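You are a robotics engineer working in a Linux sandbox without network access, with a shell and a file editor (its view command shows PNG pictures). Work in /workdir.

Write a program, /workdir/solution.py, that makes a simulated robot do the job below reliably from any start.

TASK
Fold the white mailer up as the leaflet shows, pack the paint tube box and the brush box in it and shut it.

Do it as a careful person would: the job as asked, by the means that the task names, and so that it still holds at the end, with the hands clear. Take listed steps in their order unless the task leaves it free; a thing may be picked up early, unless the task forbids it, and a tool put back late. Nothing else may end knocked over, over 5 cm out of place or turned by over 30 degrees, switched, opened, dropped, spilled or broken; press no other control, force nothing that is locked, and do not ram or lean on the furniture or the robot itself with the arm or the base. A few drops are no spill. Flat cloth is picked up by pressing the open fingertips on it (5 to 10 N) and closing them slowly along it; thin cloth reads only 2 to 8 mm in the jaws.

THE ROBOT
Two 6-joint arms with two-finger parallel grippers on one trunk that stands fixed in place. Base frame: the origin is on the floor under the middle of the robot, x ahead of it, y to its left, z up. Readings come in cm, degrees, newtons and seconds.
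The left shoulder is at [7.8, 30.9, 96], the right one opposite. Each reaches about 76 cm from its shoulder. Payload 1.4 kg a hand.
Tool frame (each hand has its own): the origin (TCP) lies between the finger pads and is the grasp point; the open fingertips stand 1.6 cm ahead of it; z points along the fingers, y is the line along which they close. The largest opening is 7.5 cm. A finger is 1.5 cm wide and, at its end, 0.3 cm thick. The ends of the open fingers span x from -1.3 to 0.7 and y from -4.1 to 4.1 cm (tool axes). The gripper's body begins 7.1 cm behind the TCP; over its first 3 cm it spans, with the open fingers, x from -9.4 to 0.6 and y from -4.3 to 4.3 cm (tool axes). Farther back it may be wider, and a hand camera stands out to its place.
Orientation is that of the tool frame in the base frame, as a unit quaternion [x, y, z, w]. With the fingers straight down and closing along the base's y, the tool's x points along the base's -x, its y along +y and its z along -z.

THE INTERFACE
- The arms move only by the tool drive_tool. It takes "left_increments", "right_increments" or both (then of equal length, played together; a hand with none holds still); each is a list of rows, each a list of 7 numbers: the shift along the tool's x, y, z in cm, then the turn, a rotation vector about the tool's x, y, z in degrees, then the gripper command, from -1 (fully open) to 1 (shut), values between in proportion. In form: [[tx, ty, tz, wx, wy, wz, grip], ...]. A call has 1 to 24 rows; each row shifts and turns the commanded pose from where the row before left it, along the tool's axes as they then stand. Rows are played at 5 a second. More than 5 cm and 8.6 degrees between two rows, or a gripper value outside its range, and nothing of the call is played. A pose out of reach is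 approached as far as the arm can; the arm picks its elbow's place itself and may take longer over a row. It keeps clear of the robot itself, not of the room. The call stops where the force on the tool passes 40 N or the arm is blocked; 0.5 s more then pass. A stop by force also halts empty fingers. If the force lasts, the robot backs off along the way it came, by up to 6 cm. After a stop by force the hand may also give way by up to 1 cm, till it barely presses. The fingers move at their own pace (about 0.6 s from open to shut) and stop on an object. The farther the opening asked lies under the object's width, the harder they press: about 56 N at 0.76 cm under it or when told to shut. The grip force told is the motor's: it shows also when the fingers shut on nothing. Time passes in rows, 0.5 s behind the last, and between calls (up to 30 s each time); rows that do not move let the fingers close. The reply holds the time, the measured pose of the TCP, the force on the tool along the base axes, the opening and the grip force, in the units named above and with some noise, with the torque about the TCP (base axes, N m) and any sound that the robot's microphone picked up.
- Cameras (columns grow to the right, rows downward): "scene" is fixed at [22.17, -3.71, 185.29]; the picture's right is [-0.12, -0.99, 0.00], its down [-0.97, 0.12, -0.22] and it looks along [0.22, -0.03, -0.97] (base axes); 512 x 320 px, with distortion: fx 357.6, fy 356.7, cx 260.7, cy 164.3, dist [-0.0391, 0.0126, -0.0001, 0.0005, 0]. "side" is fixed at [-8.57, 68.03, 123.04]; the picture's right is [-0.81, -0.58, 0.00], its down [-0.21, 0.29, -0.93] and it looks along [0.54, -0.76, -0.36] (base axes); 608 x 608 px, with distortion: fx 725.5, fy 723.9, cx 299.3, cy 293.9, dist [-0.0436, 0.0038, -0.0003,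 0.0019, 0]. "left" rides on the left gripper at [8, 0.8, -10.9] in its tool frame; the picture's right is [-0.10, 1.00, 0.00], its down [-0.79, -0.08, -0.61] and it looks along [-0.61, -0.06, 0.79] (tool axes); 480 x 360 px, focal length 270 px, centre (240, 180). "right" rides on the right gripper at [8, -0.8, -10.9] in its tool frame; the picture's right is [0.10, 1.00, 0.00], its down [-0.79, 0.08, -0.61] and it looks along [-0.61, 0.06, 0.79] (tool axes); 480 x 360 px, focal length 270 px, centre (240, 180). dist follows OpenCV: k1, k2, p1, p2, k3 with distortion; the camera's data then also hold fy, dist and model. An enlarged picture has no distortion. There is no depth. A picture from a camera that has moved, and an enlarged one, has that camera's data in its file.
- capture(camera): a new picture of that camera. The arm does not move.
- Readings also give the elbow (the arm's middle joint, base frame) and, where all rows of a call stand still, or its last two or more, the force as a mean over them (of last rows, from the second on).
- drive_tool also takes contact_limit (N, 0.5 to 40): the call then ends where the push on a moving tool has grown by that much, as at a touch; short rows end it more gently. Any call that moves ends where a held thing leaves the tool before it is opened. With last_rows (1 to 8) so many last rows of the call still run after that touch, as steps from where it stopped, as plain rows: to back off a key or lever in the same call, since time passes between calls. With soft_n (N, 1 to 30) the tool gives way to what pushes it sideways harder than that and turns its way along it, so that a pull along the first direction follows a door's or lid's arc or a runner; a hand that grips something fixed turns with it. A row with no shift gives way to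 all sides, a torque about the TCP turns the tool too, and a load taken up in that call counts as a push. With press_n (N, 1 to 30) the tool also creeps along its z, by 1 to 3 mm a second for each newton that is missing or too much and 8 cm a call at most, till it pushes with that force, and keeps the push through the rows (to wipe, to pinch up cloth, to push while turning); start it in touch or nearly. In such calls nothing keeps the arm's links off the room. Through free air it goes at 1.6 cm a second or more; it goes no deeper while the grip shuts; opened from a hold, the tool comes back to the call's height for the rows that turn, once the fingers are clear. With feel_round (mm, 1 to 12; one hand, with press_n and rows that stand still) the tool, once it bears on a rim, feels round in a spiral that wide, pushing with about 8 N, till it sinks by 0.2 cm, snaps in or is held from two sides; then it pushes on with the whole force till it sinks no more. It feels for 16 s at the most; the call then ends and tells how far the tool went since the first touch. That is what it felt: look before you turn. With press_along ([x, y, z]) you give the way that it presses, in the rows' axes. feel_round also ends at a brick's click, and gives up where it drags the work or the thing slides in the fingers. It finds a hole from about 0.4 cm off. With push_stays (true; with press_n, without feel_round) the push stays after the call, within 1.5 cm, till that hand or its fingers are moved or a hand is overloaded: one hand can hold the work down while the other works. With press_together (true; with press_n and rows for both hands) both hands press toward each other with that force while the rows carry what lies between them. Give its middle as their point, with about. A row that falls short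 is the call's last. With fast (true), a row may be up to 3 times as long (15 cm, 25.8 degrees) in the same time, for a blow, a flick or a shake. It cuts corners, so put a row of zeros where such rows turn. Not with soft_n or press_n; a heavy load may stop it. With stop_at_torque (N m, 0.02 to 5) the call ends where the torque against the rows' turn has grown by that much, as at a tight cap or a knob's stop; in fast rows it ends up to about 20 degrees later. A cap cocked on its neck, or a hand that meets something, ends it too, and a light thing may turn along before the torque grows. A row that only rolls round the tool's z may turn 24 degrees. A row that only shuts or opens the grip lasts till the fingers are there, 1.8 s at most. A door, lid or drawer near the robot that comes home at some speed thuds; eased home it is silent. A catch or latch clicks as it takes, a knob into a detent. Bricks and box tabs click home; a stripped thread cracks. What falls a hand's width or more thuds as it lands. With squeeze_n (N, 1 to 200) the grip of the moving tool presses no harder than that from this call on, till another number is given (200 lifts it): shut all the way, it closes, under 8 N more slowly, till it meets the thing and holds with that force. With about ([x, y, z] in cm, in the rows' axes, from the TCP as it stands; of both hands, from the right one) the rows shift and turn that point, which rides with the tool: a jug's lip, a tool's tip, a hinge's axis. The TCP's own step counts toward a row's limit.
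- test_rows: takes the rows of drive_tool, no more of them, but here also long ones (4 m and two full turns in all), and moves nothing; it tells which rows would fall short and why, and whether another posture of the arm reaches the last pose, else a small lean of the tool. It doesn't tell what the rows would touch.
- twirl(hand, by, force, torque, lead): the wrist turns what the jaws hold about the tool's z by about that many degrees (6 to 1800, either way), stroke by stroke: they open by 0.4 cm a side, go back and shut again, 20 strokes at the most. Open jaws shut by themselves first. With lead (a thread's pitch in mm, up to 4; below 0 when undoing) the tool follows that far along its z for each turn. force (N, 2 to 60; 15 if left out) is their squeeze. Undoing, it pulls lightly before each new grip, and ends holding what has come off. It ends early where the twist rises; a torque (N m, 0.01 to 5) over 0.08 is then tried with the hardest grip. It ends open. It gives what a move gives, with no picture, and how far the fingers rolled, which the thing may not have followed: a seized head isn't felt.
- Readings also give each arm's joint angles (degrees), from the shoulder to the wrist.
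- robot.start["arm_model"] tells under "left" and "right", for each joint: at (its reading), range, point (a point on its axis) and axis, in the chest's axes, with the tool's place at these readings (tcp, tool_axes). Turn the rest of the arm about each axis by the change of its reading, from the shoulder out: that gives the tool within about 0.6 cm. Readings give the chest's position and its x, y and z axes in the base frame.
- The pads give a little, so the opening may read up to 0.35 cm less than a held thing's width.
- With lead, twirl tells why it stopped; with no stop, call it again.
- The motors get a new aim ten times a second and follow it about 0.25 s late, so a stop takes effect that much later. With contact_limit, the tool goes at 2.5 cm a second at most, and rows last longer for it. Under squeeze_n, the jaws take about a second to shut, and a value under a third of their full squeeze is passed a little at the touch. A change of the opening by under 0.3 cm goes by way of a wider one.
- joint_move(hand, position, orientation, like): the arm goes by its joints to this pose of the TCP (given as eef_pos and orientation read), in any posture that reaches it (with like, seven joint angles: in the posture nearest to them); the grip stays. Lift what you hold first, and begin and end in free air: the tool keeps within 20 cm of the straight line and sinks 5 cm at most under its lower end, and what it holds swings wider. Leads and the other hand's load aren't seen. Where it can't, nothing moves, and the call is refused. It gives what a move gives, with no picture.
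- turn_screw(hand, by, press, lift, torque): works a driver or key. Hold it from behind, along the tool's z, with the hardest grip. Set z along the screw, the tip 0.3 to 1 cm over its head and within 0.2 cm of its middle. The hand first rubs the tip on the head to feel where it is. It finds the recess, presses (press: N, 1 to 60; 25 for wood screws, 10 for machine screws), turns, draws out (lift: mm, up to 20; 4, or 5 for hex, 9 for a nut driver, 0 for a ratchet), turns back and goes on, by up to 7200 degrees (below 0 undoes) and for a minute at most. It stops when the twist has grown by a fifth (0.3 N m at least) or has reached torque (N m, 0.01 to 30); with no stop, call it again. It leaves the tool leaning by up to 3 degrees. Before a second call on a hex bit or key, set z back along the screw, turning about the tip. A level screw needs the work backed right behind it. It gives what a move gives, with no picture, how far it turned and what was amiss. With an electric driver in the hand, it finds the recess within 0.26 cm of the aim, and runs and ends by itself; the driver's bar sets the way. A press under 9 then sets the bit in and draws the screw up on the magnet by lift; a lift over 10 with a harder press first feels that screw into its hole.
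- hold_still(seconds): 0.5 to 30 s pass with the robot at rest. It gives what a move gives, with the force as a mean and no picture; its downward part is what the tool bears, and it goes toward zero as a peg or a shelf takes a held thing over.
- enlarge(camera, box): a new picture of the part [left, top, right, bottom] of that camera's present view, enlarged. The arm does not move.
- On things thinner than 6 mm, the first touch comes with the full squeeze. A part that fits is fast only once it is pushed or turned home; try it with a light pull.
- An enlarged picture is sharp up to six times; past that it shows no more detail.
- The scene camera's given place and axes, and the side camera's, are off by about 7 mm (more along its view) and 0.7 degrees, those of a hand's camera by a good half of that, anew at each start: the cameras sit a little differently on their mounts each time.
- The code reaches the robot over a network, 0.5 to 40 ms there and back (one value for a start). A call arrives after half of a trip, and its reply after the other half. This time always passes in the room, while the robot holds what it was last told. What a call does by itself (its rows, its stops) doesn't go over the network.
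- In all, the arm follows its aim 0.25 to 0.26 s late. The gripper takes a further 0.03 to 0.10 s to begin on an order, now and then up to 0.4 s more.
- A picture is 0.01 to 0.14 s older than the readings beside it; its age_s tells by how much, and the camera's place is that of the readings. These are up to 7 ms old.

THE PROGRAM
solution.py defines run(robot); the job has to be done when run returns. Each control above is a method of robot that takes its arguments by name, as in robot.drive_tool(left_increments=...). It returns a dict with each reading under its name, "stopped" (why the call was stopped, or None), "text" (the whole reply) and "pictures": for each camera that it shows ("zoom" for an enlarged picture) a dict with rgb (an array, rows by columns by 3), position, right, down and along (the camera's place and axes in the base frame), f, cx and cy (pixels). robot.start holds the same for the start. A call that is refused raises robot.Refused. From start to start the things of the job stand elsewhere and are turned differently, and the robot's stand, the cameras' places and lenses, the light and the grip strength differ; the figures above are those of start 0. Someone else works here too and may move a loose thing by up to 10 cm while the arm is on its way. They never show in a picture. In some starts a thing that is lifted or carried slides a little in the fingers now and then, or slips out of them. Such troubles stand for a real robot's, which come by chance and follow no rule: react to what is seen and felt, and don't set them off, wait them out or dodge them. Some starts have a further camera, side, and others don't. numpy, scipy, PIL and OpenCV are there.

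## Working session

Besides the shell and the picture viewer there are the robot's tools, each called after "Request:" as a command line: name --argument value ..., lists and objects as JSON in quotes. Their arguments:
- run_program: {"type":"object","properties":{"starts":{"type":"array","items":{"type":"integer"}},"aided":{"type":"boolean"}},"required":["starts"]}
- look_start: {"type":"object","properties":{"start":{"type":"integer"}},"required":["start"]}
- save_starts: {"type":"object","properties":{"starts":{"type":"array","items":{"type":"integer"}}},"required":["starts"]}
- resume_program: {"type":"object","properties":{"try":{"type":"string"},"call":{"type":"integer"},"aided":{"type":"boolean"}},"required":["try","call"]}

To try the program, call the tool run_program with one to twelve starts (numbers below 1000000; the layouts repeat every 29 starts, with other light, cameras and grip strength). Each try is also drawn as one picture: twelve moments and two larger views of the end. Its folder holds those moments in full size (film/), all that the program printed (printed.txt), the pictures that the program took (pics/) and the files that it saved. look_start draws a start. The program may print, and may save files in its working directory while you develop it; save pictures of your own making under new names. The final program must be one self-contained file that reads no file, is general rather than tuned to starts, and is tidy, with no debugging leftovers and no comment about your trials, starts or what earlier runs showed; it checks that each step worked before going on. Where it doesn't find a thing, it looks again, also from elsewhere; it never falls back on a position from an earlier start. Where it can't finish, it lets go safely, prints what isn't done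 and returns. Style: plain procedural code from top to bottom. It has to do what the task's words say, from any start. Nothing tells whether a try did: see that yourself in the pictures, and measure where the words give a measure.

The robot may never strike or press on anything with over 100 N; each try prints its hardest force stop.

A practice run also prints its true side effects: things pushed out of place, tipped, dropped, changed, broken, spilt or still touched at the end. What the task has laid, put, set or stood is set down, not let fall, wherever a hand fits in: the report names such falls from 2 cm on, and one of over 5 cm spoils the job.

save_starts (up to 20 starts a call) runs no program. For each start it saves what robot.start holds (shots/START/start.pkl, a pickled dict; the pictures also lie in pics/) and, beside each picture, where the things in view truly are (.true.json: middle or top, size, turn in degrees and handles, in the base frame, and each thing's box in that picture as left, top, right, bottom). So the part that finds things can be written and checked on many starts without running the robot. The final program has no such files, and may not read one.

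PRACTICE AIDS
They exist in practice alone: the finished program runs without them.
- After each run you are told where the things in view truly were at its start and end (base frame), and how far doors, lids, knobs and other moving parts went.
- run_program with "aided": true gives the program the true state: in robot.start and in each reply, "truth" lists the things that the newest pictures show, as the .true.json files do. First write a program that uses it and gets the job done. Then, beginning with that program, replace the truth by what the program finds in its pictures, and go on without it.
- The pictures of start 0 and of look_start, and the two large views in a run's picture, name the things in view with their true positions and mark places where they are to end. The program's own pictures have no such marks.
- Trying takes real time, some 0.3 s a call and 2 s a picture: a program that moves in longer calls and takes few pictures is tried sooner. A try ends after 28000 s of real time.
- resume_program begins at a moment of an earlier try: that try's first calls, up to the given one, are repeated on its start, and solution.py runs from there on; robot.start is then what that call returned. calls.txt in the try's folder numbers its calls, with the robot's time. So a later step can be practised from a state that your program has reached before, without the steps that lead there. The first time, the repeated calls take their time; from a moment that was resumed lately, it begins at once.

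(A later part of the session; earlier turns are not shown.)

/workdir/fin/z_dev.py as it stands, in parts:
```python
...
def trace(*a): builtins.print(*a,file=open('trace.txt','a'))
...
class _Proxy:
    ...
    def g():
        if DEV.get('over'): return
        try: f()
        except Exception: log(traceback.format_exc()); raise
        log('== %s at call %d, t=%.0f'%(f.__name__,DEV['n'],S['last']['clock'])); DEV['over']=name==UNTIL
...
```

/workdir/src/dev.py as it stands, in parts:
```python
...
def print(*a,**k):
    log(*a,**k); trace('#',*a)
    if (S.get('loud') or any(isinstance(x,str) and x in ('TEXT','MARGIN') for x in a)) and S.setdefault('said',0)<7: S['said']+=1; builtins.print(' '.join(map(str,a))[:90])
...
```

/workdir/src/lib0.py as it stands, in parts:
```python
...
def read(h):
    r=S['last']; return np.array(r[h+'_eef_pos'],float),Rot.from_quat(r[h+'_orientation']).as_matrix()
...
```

```bash
cd /workdir && cat tools/fv.py; ls runs/070_start59/*.pkl | tail -5; ls runs/070_start62/*.pkl | tail -6; ls runs/070_start58/*.pkl | tail -3
```

```text
# load fin code + dumps; draw overlays
import glob,sys,pickle
exec(''.join(open(f).read() for f in sorted(glob.glob('/workdir/fin/[a-i]_*.py'))))
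np.set_printoptions(precision=1,suppress=True,linewidth=200)
TN={'front wall':'front','back wall':'back','lid':'lid','tuck flap':'tuck'}
for _w in HANDS:
    for _a,_b in (('front ear',)*2,('back ear',)*2,('outer wall','outer'),('wall top','top'),('inner wall','inner'),('lid wing','wing')): TN[_w+' '+_a]=_w+' '+_b
def ld(path):
    D=pickle.load(open(path,'rb')); S.clear(); S.update(D['S']); out=[]
    for v in D['views']:
        v['rgb']=cv2.imdecode(v['rgb'],1)
        red,green,blue=cv2.split(cv2.GaussianBlur(v['rgb'].astype(np.float32),(0,0),.7))
        v['index']=np.where(red<246,(green-red)/(green+red+40),-1); v['red']=red>1.55*np.maximum(green,blue)+8; v['blue']=(blue>1.25*red+8)&(blue>1.05*green+4)
        c=v['camera']; hulls=[h for hand,arm in v['arms'].items() for h in arm_hulls(hand,*arm,.15 if hand==c else .6,hand!=c)]
        v['free']=1-cover(v,hulls,solid=True).astype(np.float32); out.append(tinted(v) if c in S['tints'] else v)
    D['views']=out; D['T']={TN[t['name'][13:]]:t['now'] for t in D['truth'] if t['name'][13:] in TN and 'now' in t}
    return D
def overlay(v,pose,angles,col=(255,0,0)):
    im=v['rgb'].copy(); rims,faces,_=mailer(pose,angles); px=outline(v,rims,faces)[2]
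    for p in px: cv2.circle(im,tuple(((p-.5)*16).astype(int).tolist()),14,col,-1,cv2.LINE_AA,4)
    return im
def save(name,ims,cols=3,w=400):
    ims=[cv2.resize(i,(w,int(w*i.shape[0]/i.shape[1])),interpolation=cv2.INTER_AREA) for i in ims]; h=max(i.shape[0] for i in ims); cols=min(cols,len(ims))
    M=np.full((h*((len(ims)+cols-1)//cols),w*cols,3),255,np.uint8)
    for k,i in enumerate(ims): M[k//cols*h:k//cols*h+i.shape[0],k%cols*w:k%cols*w+w]=i
    cv2.imwrite('/workdir/v/'+name+'.png',M[:,:,::-1])
if __name__=='__main__' and len(sys.argv)>2:
    ims=[]
    for a in sys.argv[2:]:
        run,tag=a.split(':'); D=ld(sorted(glob.glob(f'/workdir/runs/{run}/d*{tag}*.pkl'))[-1])
        sc,pose,ang,bare=best_fit(D['views'],[S['box']],D['guesses'],D['free']); print(a,round(sc),bare,{k:round(ang[k]) for k in D['free']})
        ims+=[overlay(v,pose,ang) for v in D['views']]
    save(sys.argv[1],ims)
runs/070_start59/d300_fold_tuck3.pkl
runs/070_start59/d308_fold_tuck16.pkl
runs/070_start59/d318_fork_upright_lid14.pkl
runs/070_start59/d325_square_front3.pkl
runs/070_start59/d335_shut_lid19.pkl
runs/070_start62/d322_fold_tuck16.pkl
runs/070_start62/d331_fork_upright_lid14.pkl
runs/070_start62/d343_shut_lid19.pkl
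runs/070_start62/d349_square_front3.pkl
runs/070_start62/d353_square_front3.pkl
runs/070_start62/d357_square_front3.pkl
runs/070_start58/d311_fork_upright_lid14.pkl
runs/070_start58/d321_square_front3.pkl
runs/070_start58/d331_shut_lid19.pkl
```

```bash
cd /workdir && export OMP_NUM_THREADS=1 && python3 tools/fv.py a 070_start58:shut_lid19 070_start59:shut_lid19 070_start62:shut_lid19
```

```text
070_start58:shut_lid19 335 0.0 {'lid': 85, 'tuck': 90, 'front': 89}
070_start59:shut_lid19 250 0.0 {'lid': 89, 'tuck': 82, 'front': 93}
070_start62:shut_lid19 -192 102.0 {'lid': 27, 'tuck': 71, 'front': 79}
```

View /workdir/v/a.png

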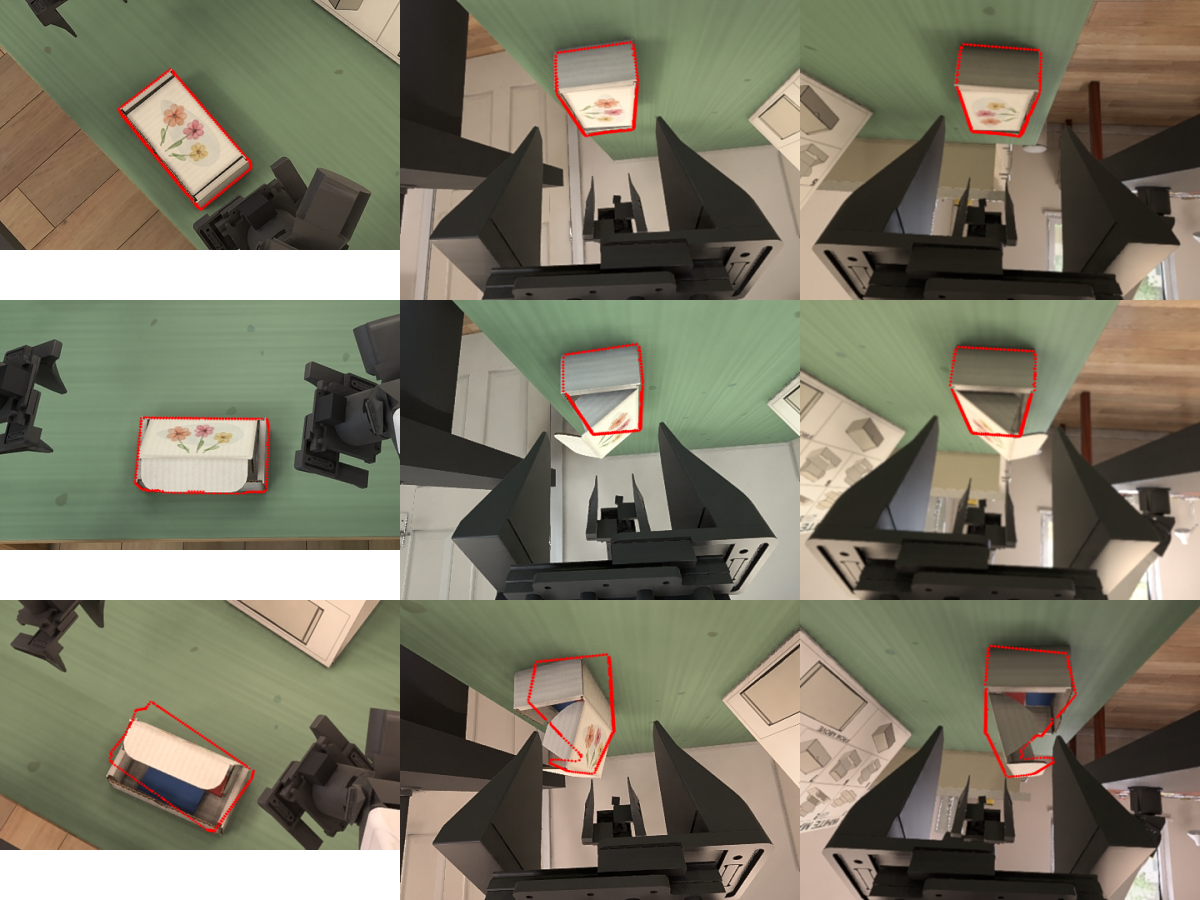

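```bash
cd /workdir && ls; ls bak; cat tools/ll.py; python3 tools/ll.py runs/06[689]_* runs/070_* | cut -c1-220
```

```text
__pycache__
b.sh
bak
c.sh
fin
l.sh
mk.py
mk2.py
p.sh
pics
runs
shots
solution.py
src
start0
tools
v
fin066
fin068
fin069
import sys,re,numpy as np
for d in sys.argv[1:]:
    out=[];x0=None;est=''
    for l in open(d+'/trace.txt'):
        if l.startswith('forked'): continue
        m=re.match(r'\d+ (fork_upright_lid|lower_lid|fork_sprung_lid):(\d+) .*\|(.*)@(\S+) (\S+) y(\S+) t(\d+)',l)
        if m:
            T=dict(x.split('=') for x in m[3].split()); x0=x0 or float(m[4])
            if m[1]=='lower_lid' or m[2] in('7','12'): out.append('%s/%s:%.1f'%(T.get('lid','?'),T.get('tuck','?'),float(m[4])-x0)); w=T.get('Lwing'),T.get('Rwing')
    print(d.split('start')[1],*out,*w)
0 17/93:0.0 17/93:0.0 27/97:-0.1 33/101:-0.1 48/101:0.4 58/100:0.6 65/101:0.7 69/101:0.8 92/88:0.7 92/88:0.7 94 94
14 94 94
15 19/95:0.0 18/98:0.0 27/107:-0.2 37/119:-0.2 46/124:0.1 53/117:0.3 66/121:0.3 68/120:0.4 92/88:0.4 92/88:0.4 93 93
18 16/93:0.0 17/93:0.0 26/99:0.0 38/107:0.1 47/109:0.1 58/109:0.3 70/110:0.6 89/90:0.6 92/88:0.6 93 92
6 16/101:0.0 16/101:0.0 25/110:0.0 35/118:0.0 41/125:0.0 48/124:0.0 62/121:0.5 68/122:0.7 92/88:0.7 92/88:0.7 94 93
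60 94 93
8 19/95:0.0 20/95:0.1 32/98:0.1 48/101:0.1 60/100:0.9 68/101:1.0 69/107:1.3 92/88:1.1 92/88:1.1 93 94
14 21/97:0.0 20/98:0.0 28/102:0.0 40/107:0.0 52/107:0.1 64/106:0.4 70/108:0.6 92/88:0.6 92/88:0.6 93 94
30 19/93:0.0 19/94:0.0 30/96:0.0 44/99:0.0 60/99:0.4 69/105:1.2 83/94:1.0 83/94:1.0 94 93
32 16/97:0.0 16/98:0.0 25/103:0.0 38/109:0.1 44/115:0.2 52/114:0.2 62/112:0.3 67/116:0.3 67/98:0.4 67/96:0.3 94 95
33 17/103:0.0 16/107:0.0 23/119:-0.3 26/128:-0.6 23/135:-1.1 20/129:-2.3 26/130:-3.5 44/132:-3.1 19/90:-2.1 34/88:-2.0 98 93
34 14/95:0.0 15/96:0.0 24/100:-0.1 38/104:0.1 51/116:0.2 63/118:0.4 66/121:0.6 92/88:0.5 92/88:0.5 93 94
36 22/92:0.0 22/93:0.0 27/99:0.0 40/111:0.0 54/112:0.3 66/112:0.7 68/113:1.1 92/88:1.0 92/88:1.0 94 94
40 18/95:0.0 18/95:0.0 28/105:-0.1 38/109:-0.1 49/108:0.2 62/106:0.3 69/104:0.5 92/88:0.4 92/88:0.4 92 94
41 17/92:0.0 16/93:0.0 26/101:0.0 38/112:-0.1 48/115:0.1 58/114:0.4 69/114:0.6 86/92:0.6 92/88:0.6 93 92
42 14/100:0.0 14/100:0.0 21/115:-0.3 28/121:-0.5 38/122:-0.5 49/122:-0.3 59/120:0.4 68/119:0.4 92/88:0.3 92/88:0.3 94 93
45 14/94:0.0 15/95:0.2 24/101:0.2 36/106:0.2 48/106:0.4 62/106:0.8 70/103:1.2 87/91:1.1 92/88:1.1 93 94
48 15/97:0.0 15/98:0.0 24/104:-0.1 35/109:-0.1 49/113:0.2 61/112:0.5 69/112:1.0 92/88:0.9 92/88:0.9 92 92
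60 12/106:0.0 16/106:0.1 22/114:0.1 28/124:0.0 35/124:0.0 42/125:0.0 52/125:0.0 65/127:0.6 65/96:0.4 65/96:0.4 92 93
30 28/102:0.0 40/105:0.0 41/104:0.0 53/104:0.5 64/102:0.7 68/102:1.1 94 93
32 23/98:0.0 38/106:0.0 39/106:0.1 51/105:0.5 62/104:0.6 69/104:0.9 95 94
33 22/109:-0.1 35/112:-0.1 35/118:-0.1 45/119:-0.1 55/118:-0.1 69/119:-0.1 94 94
35 32/104:0.0 40/113:0.0 40/113:0.1 52/115:0.8 61/115:0.8 69/116:1.0 94 94
37 31/101:0.0 42/109:0.0 40/117:0.1 51/120:0.2 62/120:0.4 68/121:0.7 95 93
38 28/101:0.0 37/107:0.0 39/114:0.1 43/120:0.1 51/119:0.2 59/118:0.2 67/118:0.2 93 93
39 28/101:0.0 45/103:0.0 46/102:0.1 60/102:0.9 70/102:1.2 68/104:1.5 93 93
40 29/100:0.0 39/109:0.0 40/118:0.0 47/120:-0.1 55/123:-0.1 69/122:0.0 92 94
43 29/101:0.0 39/111:0.0 40/111:0.1 48/110:0.3 58/109:0.3 69/108:0.5 94 93
44 29/104:0.0 40/113:0.0 37/125:-0.1 42/128:-0.3 48/129:-0.4 55/128:-0.4 71/126:-0.3 93 93
47 30/98:0.0 39/106:0.0 39/118:0.0 44/123:0.0 51/123:0.1 62/121:0.0 70/121:0.1 92 93
60 92 93
58 27/108:0.0 40/114:0.0 41/116:0.0 51/117:0.1 62/116:0.2 70/115:0.4 94 92
59 14/71:0.0 28/94:0.0 57/94:0.0 62/71:1.7 76/85:3.3 93 93
60 93 93
61 30/98:0.0 40/108:0.0 40/116:0.0 45/121:0.1 52/120:0.2 61/118:0.2 68/113:0.4 94 93
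62 24/108:0.0 36/113:0.0 35/121:-0.2 19/137:-2.8 30/133:-2.9 46/133:-2.7 93 93
63 25/100:0.0 40/106:0.0 42/105:0.1 58/104:0.6 70/111:1.0 95 93
64 24/106:-0.1 27/120:-0.2 29/129:-0.1 25/132:-0.3 27/132:-0.4 33/132:-0.5 39/132:-0.5 49/132:-0.5 65/128:-0.5 66/125:-0.2 93 93
65 31/111:0.0 38/120:0.0 36/123:-0.2 45/123:-0.2 56/122:-0.1 70/122:0.0 94 92
70 23/98:0.0 40/104:0.0 40/104:0.0 54/105:0.4 68/104:1.0 69/108:1.2 93 93
74 93 93
75 28/101:0.0 39/110:0.0 38/110:0.1 50/112:0.4 60/112:0.6 68/113:0.9 92 94
89 26/120:-0.1 31/126:-0.1 32/126:-0.1 40/127:-0.1 48/127:-0.1 57/127:-0.1 68/126:0.3 93 94
```

```bash
cd /workdir && ls -la src; grep -l "backstop" -r runs/*/solution.py 2>/dev/null | head -3; ls runs | sed 's/_start.*//' | uniq -c | awk '{printf "%s(%s) ",$2,$1}'; ls runs/070_start58
```

```text
total 252
drwxr-xr-x  2 agent agent  4096 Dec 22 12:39 .
drwxr-xr-x 12 agent agent  4096 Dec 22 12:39 ..
-rw-r--r--  1 agent agent  3344 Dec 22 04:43 aid.py
-rw-r--r--  1 agent agent  1141 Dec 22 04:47 dev.py
-rw-r--r--  1 agent agent  1248 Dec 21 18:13 e1.py
-rw-r--r--  1 agent agent  1335 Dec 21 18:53 e2.py
-rw-r--r--  1 agent agent  1247 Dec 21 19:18 e3.py
-rw-r--r--  1 agent agent  2032 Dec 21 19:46 e4.py
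-rw-r--r--  1 agent agent  1468 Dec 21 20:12 e5.py
-rw-r--r--  1 agent agent  1346 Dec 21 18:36 kin.py
-rw-r--r--  1 agent agent  4834 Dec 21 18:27 lib0.py
-rw-r--r--  1 agent agent  9928 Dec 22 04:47 lib1.py
-rw-r--r--  1 agent agent  5339 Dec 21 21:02 s1.py
-rw-r--r--  1 agent agent 11775 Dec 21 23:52 s2.py
-rw-r--r--  1 agent agent 15610 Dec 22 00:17 s3.py
-rw-r--r--  1 agent agent 19067 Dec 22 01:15 s4.py
-rw-r--r--  1 agent agent 21108 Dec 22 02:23 s5.py
-rw-r--r--  1 agent agent 22727 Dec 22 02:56 s6.py
-rw-r--r--  1 agent agent 23586 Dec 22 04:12 s7.py
-rw-r--r--  1 agent agent 23172 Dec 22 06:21 s8.py
-rw-r--r--  1 agent agent 23172 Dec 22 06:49 s8_060.py
-rw-r--r--  1 agent agent  6870 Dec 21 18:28 vis0.py
-rw-r--r--  1 agent agent   180 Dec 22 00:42 x1.py
-rw-r--r--  1 agent agent   621 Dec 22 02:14 x2.py
runs/057_start0/solution.py
runs/057_start11/solution.py
runs/057_start15/solution.py
001(1) 003(1) 004(1) 005(1) 006(1) 007(1) 008(1) 009(1) 010(2) 011(1) 012(1) 013(1) 014(1) 015(1) 016(1) 017(1) 018(1) 019(1) 020(1) 021(1) 022(1) 023(1) 024(1) 025(1) 026(1) 027(1) 028(1) 029(1) 030(1) 031(1) 032(1) 033(1) 034(1) 035(1) 036(1) 037(1) 038(1) 039(1) 040(1) 041(1) 042(1) 043(1) 044(2) 045(2) 046(2) 047(6) 048(1) 049(5) 050(7) 051(1) 052(7) 053(1) 054(4) 055(6) 056(6) 057(6) 058(6) 059(6) 060(6) 061(2) 062(4) 063(2) 064(12) 065(3) 066(7) 067(1) 068(12) 069(12) 070(12) calls.txt
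d011_calib.pkl
d011_item.pkl
d013_item.pkl
d022_item.pkl
d024_item.pkl
d033_item.pkl
d037_scoop13.pkl
d048_scoop33.pkl
d055_raise_back_off_table13.pkl
d063_take_lid10.pkl
d070_take_lid28.pkl
d086_retake_lid11.pkl
d096_take_front16.pkl
d110_crease_front19.pkl
d123_fold_ear11.pkl
d135_fold_ear11.pkl
d142_fold_side15.pkl
d156_change_hands8.pkl
d161_change_hands16.pkl
d172_fold_ear11.pkl
d184_fold_ear11.pkl
d191_fold_side15.pkl
d206_free_tray11.pkl
d208_item.pkl
d215_pack5.pkl
d223_set_in_tray9.pkl
d225_item.pkl
d232_pack5.pkl
d240_set_in_tray9.pkl
d244_fold_wings8.pkl
d250_fold_wings18.pkl
d261_fold_wings22.pkl
d267_fold_wings8.pkl
d273_fold_wings18.pkl
d286_fold_wings22.pkl
d293_fold_tuck3.pkl
d301_fold_tuck16.pkl
d311_fork_upright_lid14.pkl
d321_square_front3.pkl
d331_shut_lid19.pkl
film
film.png
log.txt
pics
printed.txt
solution.py
trace.txt
```

```bash
cd /workdir && sed -n '/def shut_lid/,/^def [a-z_]*(/p' runs/056_start0/solution.py | head -50 | cut -c1-240; ls -d runs/056_* runs/055_*; grep -n "def .*lid\|def .*rim\|def fork" runs/056_start0/solution.py
```

```text
runs/055_start0
runs/055_start11
runs/055_start15
runs/055_start2
runs/055_start4
runs/055_start7
runs/056_start0
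runs/056_start11
runs/056_start15
runs/056_start2
runs/056_start4
runs/056_start7
439:def lid_up():
456:def lid_at(wall,lid,F=Z3,z=0):
458:def hold_down(wall=88,lid=88,N=14,side=0): return lid_at(wall,lid,[-N*np.cos(np.radians(wall)),-side*S['s'],-N])
470:def slid():
566:def side1(): side(lambda:[lid_at(88,88),about(lid_at(80,76,z=2.7),[0,0,2.7],[-4*S['s'],0,0])],lambda:[hold_down(88,88,3),hold_down(89,88,16,1)])
615:def rim(h,out=0,up=0,N=0,g=1.1):
617:def tuck_grip(h,lid,tuck,g=None,N=0):
628:def corners(lid,T,N=0,down=0,phi=44,back=0,u=15.3):
```

```bash
cd /workdir && sed -n 612,680p runs/056_start0/solution.py | cut -c1-230; for s in 0 2 4; do ls runs/056_start$s | tr '\n' ' '; echo; done
```

```text
        go(**{other:top_grip(other,.3,Z3,1)},n=2)
        if h==L_: carry(max(42,S['home'][0]-6),8,-8); go(**{h:rim(h,9,9),other:top_grip(other,.3,Z3,1)},step=1)
        go(**{other:[top_grip(other,4),back_off(top_grip(other,4),8)]},n=3)
def rim(h,out=0,up=0,N=0,g=1.1):
    s=SIDE[h]; return roller(s,7.85+out-(g-1.1)/2,5.2+up,35,g,[0,0,-N],fwd=20,u=-1)
def tuck_grip(h,lid,tuck,g=None,N=0):
    s=SIDE[h]; return B(on('tuck',20,2*s,lid=lid,tuck=tuck),plane([0,s,0],axes('tuck',lid=lid,tuck=tuck)[0],42),1 if g is None else gap(g),[0,0,-N])
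def tuck():
    A,Bk=L_,R_
    go(**{A:rim(A,3,3),Bk:back_off(tuck_grip(Bk,3,0,5),5)},turn=8); measure('rim','lid','back','wingL','wingR')
    l=S['ang']['lid']; go(**{A:[rim(A,1.5,.4),rim(A,0,.4),rim(A,0,0,9)],Bk:tuck_grip(Bk,l,0,5)},n=3); show('rim',[A])
    go(**{Bk:[tuck_grip(Bk,l,0,2),tuck_grip(Bk,l,0)]},n=3,hold=1); show('tuck',[Bk])
    go(**{Bk:[tuck_grip(Bk,l,t,None,N) for l,t,N in ((-6,25,1),(-15,50,3),(-24,75,4),(-32,100,5),(-33,112,5.5))]},n=2,hold=2); show('bent',[Bk]); look('bent',A)
    go(**{Bk:[tuck_grip(Bk,-10,80,None,2),tuck_grip(Bk,18,52),tuck_grip(Bk,6,54)]},n=3); t=tuck_grip(Bk,6,54,3)
    go(**{Bk:[t,back_off(t,6),by(back_off(t,6),0,-3,3)]},n=3); measure('bent','lid','tuck','back',lid=6,tuck=54)
    go(**{A:rim(A,0,.2,0,2.2)},n=3); t=corners(0,2,back=6); go(**{A:[rim(A,1.5,2,0,2.2),by(t[A],-2,2,-2),t[A]],Bk:[by(t[Bk],0,0,3)]*2+[t[Bk]]},turn=8)
def corners(lid,T,N=0,down=0,phi=44,back=0,u=15.3):
    P={}; along,_,n=axes('lid',lid=max(32,lid-15)); c,d=np.cos(np.radians(phi)),np.sin(np.radians(phi)); way=axes('lid',lid=lid)
    for h,s in SIDE.items():
        t=np.array([0,s,0]); R=plane(d*t-c*n,along,38,-1)
        P[h]=B(on('lid',u,(7.27+T)*s,-.15,lid=lid)+1.65*(d*n-c*t)-(back-.15)*R[:,2],R,gap(3.3),-N*t+down*(way[2]*lid/40-way[0]))
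    return P
def series(T): return {h:[t[h] for t in T] for h in T[0]}
def wings_in():
    for k in range(3):
        measure('wings','lid','back','wingL','wingR','tuck'); l=S['ang']['lid']; N=2.5
        go(**series([corners(l-10,1.9,back=5),corners(l-10,1.9)]),turn=8); l=max(l,90-S['ang']['back']+6)
        go(**series([corners(l+4,2),corners(l+9,1,1.3,.3),corners(l+12,-.1,N,.5)]),n=3)
        for j in range(3):
            e=np.mean([s*(S['box'][1].T@(now(h)[0]-S[h]['aim'][0]))[1] for h,s in SIDE.items()]); show('squeezed')
            if abs(e)<.2 or j==2: break
            N=np.clip(N+1.8*e,1,6); go(**corners(l+12,-.1,N,.5),n=2)
        look('squeezed',*HANDS); S['ang']['back']=88
        go(**series([corners(b,-.1,N,.7) for b in np.linspace(l+12,54,6)[1:]]),n=2,hold=2); show('entered'); look('entered',*HANDS)
        go(**series([corners(56,.9,0,.7,30),corners(60,1.3,0,.7,15),corners(66,1.3,0,.9,10)]),n=2,hold=2); look('deeper',*HANDS)
        go(**series([corners(55,1.3,0,0,15),corners(35,1.3,0,0,15,3)]),n=3); measure('in','lid','back','wingL','wingR','tuck',lid=48,wingL=89,wingR=89)
        if S['ang']['lid']>33 and min(S['ang']['wingL'],S['ang']['wingR'])>82: return
        print('TEXT','WINGS OUT'); go(**corners(0,2,back=6),turn=8)
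    raise RuntimeError('wings in')
def astride(h,p,b,g,F=Z3,lean=50):
    b=np.radians(b); R=plane([0,SIDE[h],0],[-np.sin(b),0,np.cos(b)],lean)
    return B(np.array(p,float)+g/2*np.array([np.cos(b),0,np.sin(b)])-.6*R[:,0],R,gap(g) if g else 1,F)
def close():
    A,Bk=L_,R_; l0,t0=S['ang']['lid'],S['ang']['tuck']; r=2.7; hinge=on('back',9.3,0); extra=0
    face=lambda l,t:on('tuck',17.8+r,0,-.15,lid=l,tuck=t)
    stop=lambda off=0,F=0,z=0:astride(A,hinge+[.4+off,0,z-.9],-5,0,[-F,0,0],52)
    def push(l,t,more=0):
        c=face(l,t); a=c-on('lid',17.8,0,lid=l); b=c-hinge
        F=np.linalg.solve([[-a[2],a[0]],[-b[2],b[0]]],[min(.41*(t-t0),.215*t),min(.43*(l-l0)+3,.23*l)+more]); F=np.array([F[0],0,F[1]])-extra*unit(b)
        return {A:stop(0,F[0]),Bk:astride(Bk,c,38,3.4,F)}
    def reach():
        t=S[Bk]['aim'][0]; c=face(*state)+S['box'][1].T@(now(Bk)[0]-t); return np.linalg.norm((c-hinge-[(S['box'][1].T@(now(A)[0]-S[A]['aim'][0]))[0],0,0])[::2])-np.linalg.norm(face(*state)-hinge)
    t=astride(Bk,face(l0,t0-20),38,3.4)
    go(**{A:[by(stop(2),0,6,6),stop(2,0,1),stop(.8)],Bk:[by(t,0,-6,4),t,t]},turn=8); go(**{A:stop(0,0)},n=2)
    l=l0+3; state=(l,113)
    go(**series([push(l,t) for t in np.linspace(t0,113,6)]),n=2)
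    for k in range(4):
        e=reach(); print('reach',e,extra); look('folded',*HANDS)
        if abs(e)<.12 or k==3: break
        extra=np.clip(extra+3*e,-3,4); go(**push(*state),n=2)
    show('folded')
    for l in (60,67,75):
        go(**push(l,113,6),n=3); state=(l,113); print('reach',reach()); look('closing',*HANDS)
    show('inserted'); top=lambda l:on('lid',15.2,0,-.15,lid=l)
    press=lambda l,b,g,F:astride(Bk,top(l)-g*np.array([np.cos(np.radians(b)),0,np.sin(np.radians(b))]),b,g,F)
    go(**{A:stop(0,4),Bk:press(77,24,3.8,[4,0,-4])},n=3); go(**{A:stop(0,0),Bk:press(80,10,4.8,[0,0,-6])},n=3); look('handed',*HANDS)
    go(**{Bk:press(91,10,4.8,[0,0,-9])},n=4,hold=2); show('closed'); measure('closed','lid','front','back',lid=90,tuck=90)
    go(**{A:stop(0,4),Bk:press(91,12,3,[4,0,-7])},n=4,hold=2); show('squared'); look('squared',*HANDS); wait(10)
    go(**{A:stop(0,0),Bk:press(91,10,4.8,[0,0,-3])},n=4); go(**{A:[stop(1.5),by(stop(2),0,8,8)],Bk:[by(press(90,10,4.8,Z3),0,0,2),by(press(90,10,4.8,Z3),0,-10,8)]},n=3)
calls.txt ck_bear.pkl ck_close.pkl ck_crease.pkl ck_ears2.pkl ck_fear.pkl ck_front.pkl ck_lid_up.pkl ck_over.pkl ck_pack.pkl ck_park.pkl ck_scoop.pkl ck_side1.pkl ck_side2.pkl ck_start.pkl ck_swap.pkl ck_tuck.pkl ck_wings.pkl ck_wings_in.pkl ck_zfold.pkl d003_start.pkl d011_calib.pkl d013_item_park.pkl d014_item_park.pkl d022_item_parked.pkl d023_item_parked.pkl d027_flat.pkl d038_held.pkl d044_down.pkl d052_free.pkl d059_gripped.pkl d076_regrip.pkl d087_creased.pkl d102_front.pkl d114_fearL.pkl d125_bearL.pkl d132_under.pkl d146_swapped.pkl d151_station2.pkl d167_fearR.pkl d179_bearR.pkl d186_under.pkl d201_tray.pkl d203_item_pack.pkl d204_item_pack.pkl d211_carriedl.pkl d222_carriedr.pkl d229_packed.pkl d233_lid.pkl d239_held.pkl d254_wingR.pkl d260_lid.pkl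 d266_held.pkl d278_wingL.pkl d285_rim.pkl d294_bent.pkl d302_wings.pkl d320_in.pkl d352_closed.pkl d361_shut.pkl film.png log.txt printed.txt solution.py trace.txt 
calls.txt ck_start.pkl d003_start.pkl d011_calib.pkl d013_item_park.pkl d014_item_park.pkl d025_item_parked.pkl film.png log.txt printed.txt solution.py trace.txt 
calls.txt ck_bear.pkl ck_crease.pkl ck_ears2.pkl ck_fear.pkl ck_front.pkl ck_lid_up.pkl ck_over.pkl ck_pack.pkl ck_park.pkl ck_scoop.pkl ck_side1.pkl ck_side2.pkl ck_start.pkl ck_swap.pkl ck_tuck.pkl ck_wings.pkl ck_zfold.pkl d003_start.pkl d011_calib.pkl d013_item_park.pkl d014_item_park.pkl d022_item_parked.pkl d023_item_parked.pkl d027_flat.pkl d038_held.pkl d044_down.pkl d052_free.pkl d064_gripped.pkl d081_regrip.pkl d092_creased.pkl d106_front.pkl d121_fearL.pkl d133_bearL.pkl d140_under.pkl d154_swapped.pkl d159_station2.pkl d170_fearR.pkl d181_bearR.pkl d188_under.pkl d203_tray.pkl d205_item_pack.pkl d206_item_pack.pkl d213_carriedl.pkl d221_carriedr.pkl d228_packed.pkl d232_lid.pkl d238_held.pkl d250_wingR.pkl d256_lid.pkl d262_held.pkl d275_wingL.pkl d282_rim.pkl d291_bent.pkl d297_wings.pkl d313_in.pkl d317_wings.pkl d333_in.pkl d337_wings.pkl d353_in.pkl film.png log.txt printed.txt solution.py trace.txt 
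```

```bash
cd /workdir && cat tools/ff.py; cat > tools/fe.py <<'E'
# first-side / second-side ear folds: wall and ear angle at each stage
import sys,re
which=sys.argv[1]
for d in sys.argv[2:]:
    L=open(d+'/trace.txt').read().split('\n'); out=None; side=1; res=[]
    for l in L:
        if '== change_hands' in l: side=2
        if '== pack_items' in l: break
        m=re.match(r'(\d+) (fold_flap|insist):(\d+) (.*)\|(.*)@(\S+) (\S+)',l)
        if not m: continue
        T=dict(x.split('=') for x in m[5].split())
        if m[2]=='fold_flap' and m[3]=='20': out=dict(side=side,rows=[],y=float(m[7]),x=m[6]); res.append(out)
        w='l' if out['y']<0 else 'r'
        h=re.search(w+r' \[([^\]]*)\] e\[([^\]]*)\] F\[([^\]]*)\] g(\S+)',m[4]); tip=list(map(float,h[1].split())); e=list(map(float,h[2].split()))
        out.setdefault('wall','front' if tip[0]<0 else 'back')
        ear=w.upper()+out['wall'][0]+'e'
        if m[2]=='insist' or int(m[3])<30: out['rows'].append(('i' if m[2]=='insist' else '')+'%s/%s'%(T.get(out['wall'],'?'),T.get(ear,'0'))+('(%.1f,%.1f,%.1f)'%(e[0],e[1]*(1 if w=='l' else -1),e[2]) if len(out['rows'])==1 else ''))
        out['end']=T.get(ear,'?'); out['w']=w
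    for o in res:
        if o['wall'][0]+str(o['side'])==which: print(d[5:].replace('_start',':'),o['w'],*o['rows'],'=>',o['end'])
E
python3 tools/fe.py f1 runs/069_* runs/070_* | cut -c1-170
```

```text
import sys,re,glob,numpy as np
# summary of each fold_flap call in traces
for d in sys.argv[1:]:
    L=open(d+'/trace.txt').read().split('\n'); cur=[]; 
    for l in L:
        m=re.match(r'(\d+) (fold_flap|insist|sweep_flap|pinch_flap):(\d+) l \[(.*?)\] e\[(.*?)\] F\[(.*?)\] g(\S+) r \[(.*?)\] e\[(.*?)\] F\[(.*?)\] g(\S+) \|(.*)',l)
        if m: cur.append(m); continue
        if cur and not l.startswith('#') or (cur and ' sc ' in l):
            v=lambda s:np.array(s.split(),float)
            h=0 if max(float(m[7]) for m in cur)-min(float(m[7]) for m in cur)>2 else 4; s=1 if h==0 else -1
            p=v(cur[0][4+h]); kind='wing' if p[2]>6 else 'fe' if p[0]<0 else 'be'; nm='LR'[h>0]+kind; wall={'fe':'front','be':'back','wing':'lid'}[kind]
            out=[]
            for i,m in enumerate(cur):
                if i==0 or (m[2]=='insist' and cur[i+1][2]=='insist'): continue
                T=dict(x.split('=') for x in m[12].split() if '=' in x); e=v(m[5+h])*[1 if kind=='fe' else -1,s,1]
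                out.append('%s(%.1f %.1f %.1f)%s/%s'%('i' if m[2]=='insist' else '',*e,T.get(nm,'?'),T.get(wall,'0')))
            print(kind,d.split('start')[1],nm,'g%s'%cur[-2][7+h],' '.join(out).replace('0.','.').replace('-.0','0').replace('.0 ',' ')); cur=[]Traceback (most recent call last):
  File "/workdir/tools/fe.py", line 13, in <module>
    w='l' if out['y']<0 else 'r'
             ~~~^^^^^
TypeError: 'NoneType' object is not subscriptable
```

```bash
cd /workdir && awk '/== crease_front/{f=1} /== fold_ears/{f=0} f' runs/070_start70/trace.txt | cut -c1-230 | head -24
```

```text
# == crease_front at call 114, t=195
115 fold_ears:3 l [ 4.8  1.7 10.7] e[ 0.1  0.1 -0.5] F[ 1 -3 10] g0.20 r [-6.5 -5.9  8.6] e[ 0.  -0.   0.1] F[1 1 0] g0.00 | back=85 front=86 lid=4 Rfe=-4 @40.5 8.9 y10 t0
116 fold_flap:20 l [ 4.8  1.7 10.7] e[ 0.   0.1 -0.5] F[ 2 -3 10] g0.20 r [ -6.5 -10.8   1.7] e[-0.   0.1  0.1] F[ 0 -1  1] g0.00 | back=85 front=86 lid=4 Rfe=-4 @40.5 9.0 y10 t0
117 fold_flap:21 l [ 4.8  1.7 10.7] e[ 0.   0.1 -0.5] F[ 2 -2 12] g0.20 r [ -3.7 -10.    0.9] e[-1.4 -0.2 -0.8] F[-4 -3  2] g0.00 | back=86 front=96 lid=3 Rfe=29 @40.5 9.0 y10 t0
118 insist:11 l [ 4.8  1.7 10.7] e[ 0.1  0.1 -0.5] F[ 2 -1 12] g0.20 r [ -3.5 -10.2   1. ] e[-1.2 -0.4 -0.8] F[-4 -3  1] g0.00 | back=86 front=96 lid=3 Rfe=30 @40.5 9.0 y10 t0
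119 insist:11 l [ 4.9  1.9 10.7] e[ 0.1  0.2 -0.5] F[ 2 -1 11] g0.20 r [ -3.2 -10.    1.1] e[-0.9 -0.2 -0.6] F[-4 -4  2] g0.00 | back=88 front=96 Rfe=30 @40.7 9.1 y11 t1
120 fold_flap:25 l [ 5.2  2.2 10.7] e[ 0.4  0.5 -0.5] F[ 1  0 10] g0.20 r [-4.9 -8.9  2.2] e[-0.3  0.4  0.2] F[-3 -1  1] g4.40 | back=100 front=96 lid=-4 Rfe=24 @41.6 9.7 y11 t7
121 insist:11 l [ 5.2  2.2 10.7] e[ 0.4  0.5 -0.5] F[ 1  0 11] g0.20 r [-4.8 -9.   2.2] e[-0.2  0.3  0.3] F[-3 -1  0] g4.38 | back=100 front=96 lid=-4 Rfe=24 @41.7 9.7 y11 t7
122 fold_flap:28 l [ 5.2  2.2 10.7] e[ 0.4  0.5 -0.5] F[ 2  1 12] g0.20 r [-5.4 -8.4  1.7] e[-1.1 -0.  -0.3] F[-2 -2  2] g4.38 | back=94 front=97 lid=-4 Rfe=17 @41.6 9.7 y11 t2
123 insist:11 l [ 5.2  2.2 10.7] e[ 0.4  0.5 -0.5] F[ 1  1 11] g0.20 r [-5.2 -8.4  1.8] e[-0.9  0.  -0.2] F[-3 -2  0] g4.36 | back=95 front=100 lid=-4 Rfe=15 @41.6 9.7 y11 t2
124 insist:11 l [ 5.2  2.2 10.7] e[ 0.4  0.5 -0.5] F[ 1  1 11] g0.20 r [-5.1 -8.5  1.8] e[-0.8 -0.1 -0.2] F[-5 -3  1] g4.35 | back=95 front=100 lid=-4 Rfe=15 @41.6 9.7 y11 t3
125 fold_flap:28 l [ 5.2  2.2 10.7] e[ 0.4  0.5 -0.5] F[ 0  0 10] g0.20 r [-5.5 -6.5  2.1] e[-1.5  0.7  0. ] F[-1 -3 -1] g3.94 | back=93 front=97 lid=-4 Rfe=16 @41.6 9.7 y11 t0
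126 insist:11 l [ 5.2  2.2 10.7] e[ 0.4  0.5 -0.5] F[ 1  0 11] g0.20 r [-5.2 -6.7  2.1] e[-1.2  0.5  0. ] F[-3 -1  0] g3.94 | back=93 front=99 lid=-4 Rfe=13 @41.6 9.7 y11 t0
127 insist:11 l [ 5.2  2.2 10.7] e[ 0.4  0.5 -0.5] F[ 1  0 11] g0.20 r [-5.1 -6.8  2. ] e[-1.1  0.4 -0. ] F[-3  0  0] g3.94 | back=93 front=102 lid=-4 Rfe=13 @41.6 9.7 y11 t0
128 fold_flap:30 l [ 5.2  2.2 10.7] e[ 0.4  0.6 -0.5] F[ 1  0 11] g0.20 r [-4.4 -5.5  2. ] e[-0.2 -0.1 -0. ] F[1 0 0] g0.01 | back=93 front=87 lid=-4 Rfe=13 @41.6 9.7 y11 t0
129 fold_flap:33 l [ 5.2  2.2 10.7] e[ 0.5  0.5 -0.5] F[ 1  1 13] g0.24 r [ -4.4 -14.7   5.4] e[-0.1  0.   0. ] F[1 0 0] g4.34 | back=94 front=86 lid=-4 Rfe=13 @41.8 9.7 y12 t0
# 129 FLAP MISSED fold_ear:9
# 132 fold_ear:11 sc 175/1 moved [1.2 0.8] e [ 1. -0.] -0.2 Rfe 14(13) front 86(86) back 91(94) | back=94 front=86 lid=-4 Rfe=13 @41.8 9.7 y12 t0
133 fold_flap:20 l [ 4.   1.5 10.7] e[ 0.5  0.5 -0.5] F[ 2 -1  9] g0.21 r [ -6.5 -10.9   1.4] e[-0.  -0.   0.1] F[-2  0  2] g0.00 | back=93 front=86 lid=-4 Rfe=13 @41.8 9.7 y12 t0
134 fold_flap:21 l [ 4.   1.5 10.7] e[ 0.5  0.5 -0.5] F[ 1 -1 10] g0.21 r [ -3.4 -10.    0.8] e[-1.1 -0.3 -0.7] F[-3 -2  1] g0.00 | back=94 front=95 lid=-4 Rfe=37 @41.8 9.7 y12 t0
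135 insist:11 l [ 4.   1.5 10.7] e[ 0.5  0.5 -0.5] F[ 1 -1 10] g0.21 r [ -3.2 -10.    0.9] e[-0.9 -0.2 -0.6] F[-3 -2  0] g0.00 | back=94 front=95 lid=-4 Rfe=41 @41.8 9.7 y12 t0
136 insist:11 l [ 4.   1.5 10.7] e[ 0.5  0.5 -0.5] F[ 2  0 11] g0.21 r [-2.1 -9.7  1.6] e[0.2 0.1 0. ] F[-2 -2  1] g0.00 | back=96 front=93 lid=-4 Rfe=65 @41.8 9.7 y12 t3
137 fold_flap:25 l [ 4.   1.5 10.7] e[ 0.5  0.5 -0.5] F[ 1 -1 11] g0.21 r [-2.6 -8.8  3. ] e[2.  0.5 1.2] F[-1 -2  0] g4.43 | back=93 front=66 lid=-4 Rfe=81 @41.7 9.7 y12 t0
138 insist:11 l [ 4.   1.5 10.7] e[ 0.5  0.5 -0.5] F[ 1  0 12] g0.21 r [-4.9 -8.5  2.3] e[-0.3  0.8  0.5] F[0 0 0] g4.43 | back=93 front=70 lid=-4 Rfe=49 @41.7 9.7 y12 t0
```

```bash
cd /workdir && python3 tools/ff.py runs/069_* runs/070_* | grep '^fe' | awk '{print $2,$3,$4,$5,$6,$7,$8,$9,$10,$11,$12,$13}' | cut -c1-100
```

```text
30 Rfe g0.52 (-.3 .1)51/94 (.3 .1 .3)72/85 (-.1 .2)86/84 (-.3 -.1
30 Lfe g0.47 (-.1 0 -.1)50/0 (.5 .1 .2)66/85 i(-.2 0 -.1)60/85
32 Lfe g0.45 (-.1 0 0)58/93 (.5 .1 .2)74/84 i(-.2 0 -.1)69/84
32 Rfe g0.54 (-.4 0 .0)51/0 (.5 .1 .2)67/85 i(-.1 0 .1)63/85
33 Lfe g0.51 (-.2 0)53/93 (.5 .1 .2)73/84 i(0 -.1 .0)72/84 (-.2
33 Rfe g0.43 (.3 .1 .2)59/85 (.8 .5 .4)68/85 i(0 .1)67/85 (.1
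35 Rfe g0.50 (-1.2 .4 -.6)29/96 i(-.7 .2 -.6)36/95 (1.2 -.6 .9)88/79
35 Lfe g0.51 (-.1 -.2)53/85 (0 .1 -.1)62/85 (-.2 .1 -.2)84/85 (.1
37 Rfe g0.47 (-.6 -.1 -.1)54/93 i(-.2 .1 -.1)58/94 (.6 -.1 .2)77/83
37 Lfe g0.50 (-.2 -.1 -.1)57/0 (.7 .1)72/0 i(-.2 .1 -.2)61/87 (-.5
38 Rfe g0.50 (-1.2 .2 -.8)31/96 i(-.6 .1 -.4)31/96 (1 -.7 .7)88/80
38 Lfe g0.46 (-.3 .1 -.2)48/85 (.1 .3 -.1)61/85 (-.2 .4 -.2)76/85
39 Lfe g0.51 (-.4 .2 -.1)44/94 i(-.2 -.1)52/94 (.7 -.1 .3)77/83 i(-.1
39 Rfe g0.48 (0 .2 -.1)54/0 (.2 .3 -.2)65/85 (.1 .2 -.2)84/0
40 Rfe g0.47 (-.7 .3 -.4)44/94 i(-.4 0 -.3)54/94 (.7 -.1 .3)82/80
40 Lfe g0.43 (-.2 .1)53/0 (.4 .3 .2)63/0 i(-.1 0 .1)62/85 (-.3
43 Rfe g0.53 (-.3 .1 -.1)55/94 (.4 .1 .1)75/84 (.1 -.1 .1)93/83
43 Lfe g0.45 (-.2 .1 0)47/0 (.2 .2 .1)60/82 (-.2 .3 -.1)74/82
44 Rfe g0.46 (-.1 .1 -.1)52/93 (.6 .2)74/83 i(.1 0 .0)71/83 (-.2
44 Lfe g0.44 (.1 -.2 .1)56/0 (.7 .1 .2)68/0 i( 0 .0)62/84
47 Rfe g0.50 (-1.3 .2 -.9)31/96 i(-.8 .2 -.7)31/96 (1 -.6 .6)89/81
47 Lfe g0.46 (.2 -.1 .1)58/0 (1 -.1 .3)72/0 i(0 -.1)62/83 (-.1
58 Lfe g0.50 (-.3 .1 -.2)55/91 (.5 .1 .3)76/80 i(-.4 -.1)70/80 (-.3
58 Rfe g0.49 (-.2 .2 .1)49/0 (.3 .1 .1)64/83 (0 .3 -.1)78/83
59 Rfe g0.47 (-.1 -.1 -.2)57/93 (.4 .0)73/82 (.1 -.1 -.1)88/82 (-.1
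59 Lfe g0.47 (-.1 .1 0)50/0 (.6 .1 .1)66/0 i(.4 .1)66/0 (.2
60 Lfe g0.40 (-.1 .1 .0)45/87 (.1 .1 .1)61/81 (-.2 .3 0)72/81
60 Rfe g0.37 (.2 -.1 .3)58/0 (.8 .2 .7)68/0 i( 0 .3)63/81
61 Lfe g0.49 (-.2 0 -.1)54/94 (.2 .1)72/84 (0 -.1 .0)87/84 (-.2
61 Rfe g0.50 (-.1 -.1 .1)55/86 (.8 .2 .4)67/86 i(-.2 -.1 .1)64/86
62 Lfe g0.22 (-.8 .2 -.4)38/95 i(-.4 .1 -.4)47/94 (1.3 -.9 1.1)45/78
62 Lfe g0.53 (.5 -.2 .5)67/85 i(.1 -.2 .2)62/85 ( .2 -.1)67/82
62 Rfe g0.57 (-.4 .1 -.2)50/83 i(-.1 .1 -.1)54/83 (.6 .1 .2)71/83
63 Rfe g0.50 (-.3 .1 -.2)50/90 (.4 .1 .1)72/80 (-.1 .0)87/80 (-.2
63 Lfe g0.43 (-.6 -.1 -.1)36/0 i(-.2 .1 -.2)39/0 (.2 .2 .2)56/81
64 Rfe g0.22 (-1.5 .3 -.8)28/96 i(.7 -.1 .3)66/93 (1.3 -.7 .8)49/73
64 Rfe g0.54 (.5 -.5 .4)72/88 i( -.2 .1)65/87 (.1 .2 -.1)71/83
64 Lfe g0.31 (.3 0 .2)54/0 (.1 .1 .1)60/0 (0 .1 .1)74/0
64 Lfe g0.40 (.7 -.3 .7)93/0 i(.3 -.1 .5)93/0 (.4 .2)93/0 (.2
65 Rfe g0.50 (-.5 .1 -.2)54/94 i(-.3 0 -.2)59/94 (.7 -.1 .3)80/82
65 Lfe g0.52 ( .0)56/85 (.8 .1 .2)69/85 i(-.2 0)63/85 (-.3 .1
70 Rfe g0.01 (-1.4 .2 -.8)29/96 i(-.9 .2 -.6)30/96 (-.3 -.4 .2)24/96
70 Rfe g0.21 (-1.1 .3 -.7)37/95 i(.2 -.1 .0)65/93 (2 -.5 1.2)81/66
70 Rfe g0.56 (.4 -.3 .5)74/86 i(.2 -.2 .4)69/85 (.4 .3 .1)75/83
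70 Lfe g0.44 (-.3 -.1 -.2)44/0 (0 .1 -.1)58/84 (-.1 -.2)78/84 (-.4
75 Rfe g0.01 (-1.3 .2 -.7)28/96 i(-1 .3 -.7)29/96 (-.4 -.1 0)28/96
75 Rfe g0.56 (-.5 .3 0)43/94 i(.1 -.3 .2)66/93 (1.2 -.6 .9)91/81
75 Lfe g0.47 (0 0 0)54/0 (.4 .1 .0)67/86 i(.1 0 0)64/86
89 Lfe g0.44 (-.1 0 .0)54/92 (.3 .2)70/82 (.2 -.2 .2)86/82 (-.2
89 Rfe g0.42 (0 .1 0)56/0 (.4 .3 .0)66/0 i(.1 0 .0)66/0
```

```bash
cd /workdir && for d in runs/069_* runs/070_*; do echo -n "${d#runs/0}: "; grep -E "^[0-9]+ crease_front" $d/trace.txt | grep -oE "front=[0-9]+" | cut -d= -f2 | tail -3 | tr '\n' ' '; echo -n " | "; done; echo; python3 tools/ff.py runs/070_* | grep '^be' | cut -c4-150
```

```text
69_start30: 140 141 85  | 69_start32: 142 144 87  | 69_start33: 142 143 86  | 69_start35: 142 144 86  | 69_start37: 142 143 87  | 69_start38: 139 141 85  | 69_start39: 140 141 85  | 69_start40: 138 140 84  | 69_start43: 139 141 85  | 69_start44: 142 143 86  | 69_start47: 137 139 84  | 69_start60:  | 70_start58: 138 140 84  | 70_start59: 139 141 85  | 70_start60: 128 136 81  | 70_start61: 142 143 87  | 70_start62: 139 141 84  | 70_start63: 135 138 82  | 70_start64: 142 144 87  | 70_start65: 138 141 85  | 70_start70: 140 142 86  | 70_start74:  | 70_start75: 141 142 86  | 70_start89: 138 140 84  | 
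58 Lbe g0.41 (-.1 .3 -.2)52/85 (-.1 .4 .0)63/85 i(-.1 .1 -.1)62/85 (.2 .1 -.2)86/85 (.1 -.1 0)115/85 (.3 .8 -.2)172/87 (-.2 .4 -.1)94/86
58 Rbe g0.46 (-.3 .4 -.2)43/0 i(.1 .1 -.2)53/0 (.2 .2 0)66/0 ( .1 -.2)84/0 (.1 .3 -.2)109/85 (.2 .5 -.2)172/85 (.2 .1 -.2)94/85
59 Rbe g0.45 (-.3 .4 -.3)46/83 i(.1 0 -.3)60/83 (.3 0 0)74/83 (.2 -.1 -.4)89/83 ( -.1 -.2)117/83 (.2 .6 -.4)172/86 (-.1  -.1)94/86
59 Lbe g0.48 (-.3 .4 -.2)41/0 i( 0 -.2)52/0 ( 0 -.1)66/0 ( .1 -.3)81/0 ( .1 -.1)112/85 (.2 .5 -.2)172/85 (.3 .1 -.9)93/85
60 Lbe g0.42 (-.1 .3 -.4)45/84 (-.1 .3 .1)60/84 (-.1 .4 -.4)76/84 (.1 .2 -.1)107/84 (.3 .8 -.4)172/87 (.1 .1 -.3)93/87
60 Rbe g0.21 (.4 -.2 .2)?/88 i(.3 0 -1.3)?/0 (-.2 0 .7)?/0 (-.1 -.2 .3)?/0 (-.2 -.1 .5)?/88 (-.4 .3 .9)?/88 (-.5 .1 1.2)?/88
60 Rbe g0.00 (.9 -.4 -.8)?/0 i(.2 -.3 -.5)?/0 (1.4 -.9 .4)-17/0 i(.2 .3 -.6)-24/0 (.6 .3 -.5)-19/0 i(.3 .1 -.3)-23/0 (.5 .1 -.7)-18/0 i(.4 .1 -.5)-
61 Lbe g0.43 (-.1 0 -.2)60/83 (0 .1 -.1)67/83 (.2 -.1 -.3)87/83 (.1 -.2 -.1)113/83 (0 .6 -.2)172/88 (.2 0 -.2)96/85
61 Rbe g0.45 (-.3 .3 -.1)43/0 i(.1  -.1)55/0 (0  .3)65/0 (0 -.1 .0)89/0 ( .1 0)113/84 (.1 .6 .0)172/84 (0  -.1)94/84
62 Lbe g0.45 (-.3 .1 -.1)62/83 (-.2  .1)74/83 (.1 0 -.2)91/83 (0 -.1 -.1)113/83 (-.2 .7 -.1)172/88 ( .1 0)95/86
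62 Rbe g0.46 (-.2 .2 -.2)54/0 (0 .1 .1)67/0 (.2  -.3)88/0 (.2  -.1)113/85 (.1 .5 -.2)172/85 (.1 .1 -.3)94/85
63 Rbe g0.44 (-.2 .2 -.3)56/82 (0 .2 -.1)71/82 (0 .1 -.3)88/82 (.1 0 -.2)115/82 (.2 .7 -.3)172/87 (.1 -.1 -.1)94/86
63 Lbe g0.53 (-.1 .2 -.1)55/0 (.1 .1 .2)69/0 (.3 .1 -.2)87/0 ( .4 -.1)108/0 ( .6 0)172/84 (.3 .1 -.3)94/84
64 Rbe g0.44 (-.2  -.2)55/79 ( -.1 0)70/79 (.1 .1 -.4)82/79 (.1  -.2)110/79 (.3 .5 -.2)172/86 ( -.1 0)94/83
64 Lbe g0.36 (-.1 .1 0)38/0 (-.1 .2 .1)42/84 (-.3 .2 -.1)58/0 (-.3 .3 .0)88/0 i(.1 .1 0)94/0 (.2 .5 -.1)172/83 (-.4 .2 .5)93/83
65 Rbe g0.44 (-.2 .2 -.2)56/84 ( .2 0)68/84 (.3 .1 -.2)88/84 (.3  -.1)112/84 ( .7 -.1)172/87 (.1 .2 -.1)94/86
65 Lbe g0.48 (-.5 .4 -.2)39/0 i(.3  -.1)59/0 (.1 0 .0)68/0 (  -.3)88/0 ( -.1 -.2)120/86 (.2 .5 -.1)172/85 (0 .3 -.1)94/85
70 Rbe g0.42 (-.2 .2 -.1)62/81 (.2 .1 .0)76/81 (.2 .1 -.2)93/81 (.2 -.1 .0)118/81 (.1 1 0)172/87 (.1 .2 0)94/85
70 Lbe g0.46 (-.2 0 -.1)53/0 (.1  -.1)67/0 (.1 0 -.3)88/0 (.2 0 -.2)114/84 (.3 .4 -.3)172/84 (.2 .2 -.6)94/84
75 Rbe g0.44 (-.1 .3 -.3)53/84 (.3 .1 -.1)73/84 (.3  -.3)89/84 (.3  -.1)114/84 (.2 .8 -.3)172/87 (.2 .1 -.3)94/86
75 Lbe g0.49 (-.4 .2 -.2)43/0 i(.1  -.2)54/0 ( 0 -.1)69/0 (  -.4)86/0 ( 0 -.2)115/86 (.2 .5 -.2)172/85 ( 0 -.2)92/85
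89 Lbe g0.43 (-.3 .3 -.3)36/86 i(-.1 .2 -.1)40/86 (0 .1 0)55/86 (-.1 .3 -.4)73/86 (.1  -.2)117/86 (.5 .6 -.4)172/86 (-.2 0 .4)94/86
89 Rbe g0.43 (-1.2 .2 .6)15/0 i(-.2 .1 .3)32/0 (0 .2 .2)42/88 (-.4 .3 0)56/0 i(-.3 .2 .2)61/0 (-1.1 1 .1)66/88 i(.8 -.8 .2)123/88 (.3 .5 0)172/83 (
```

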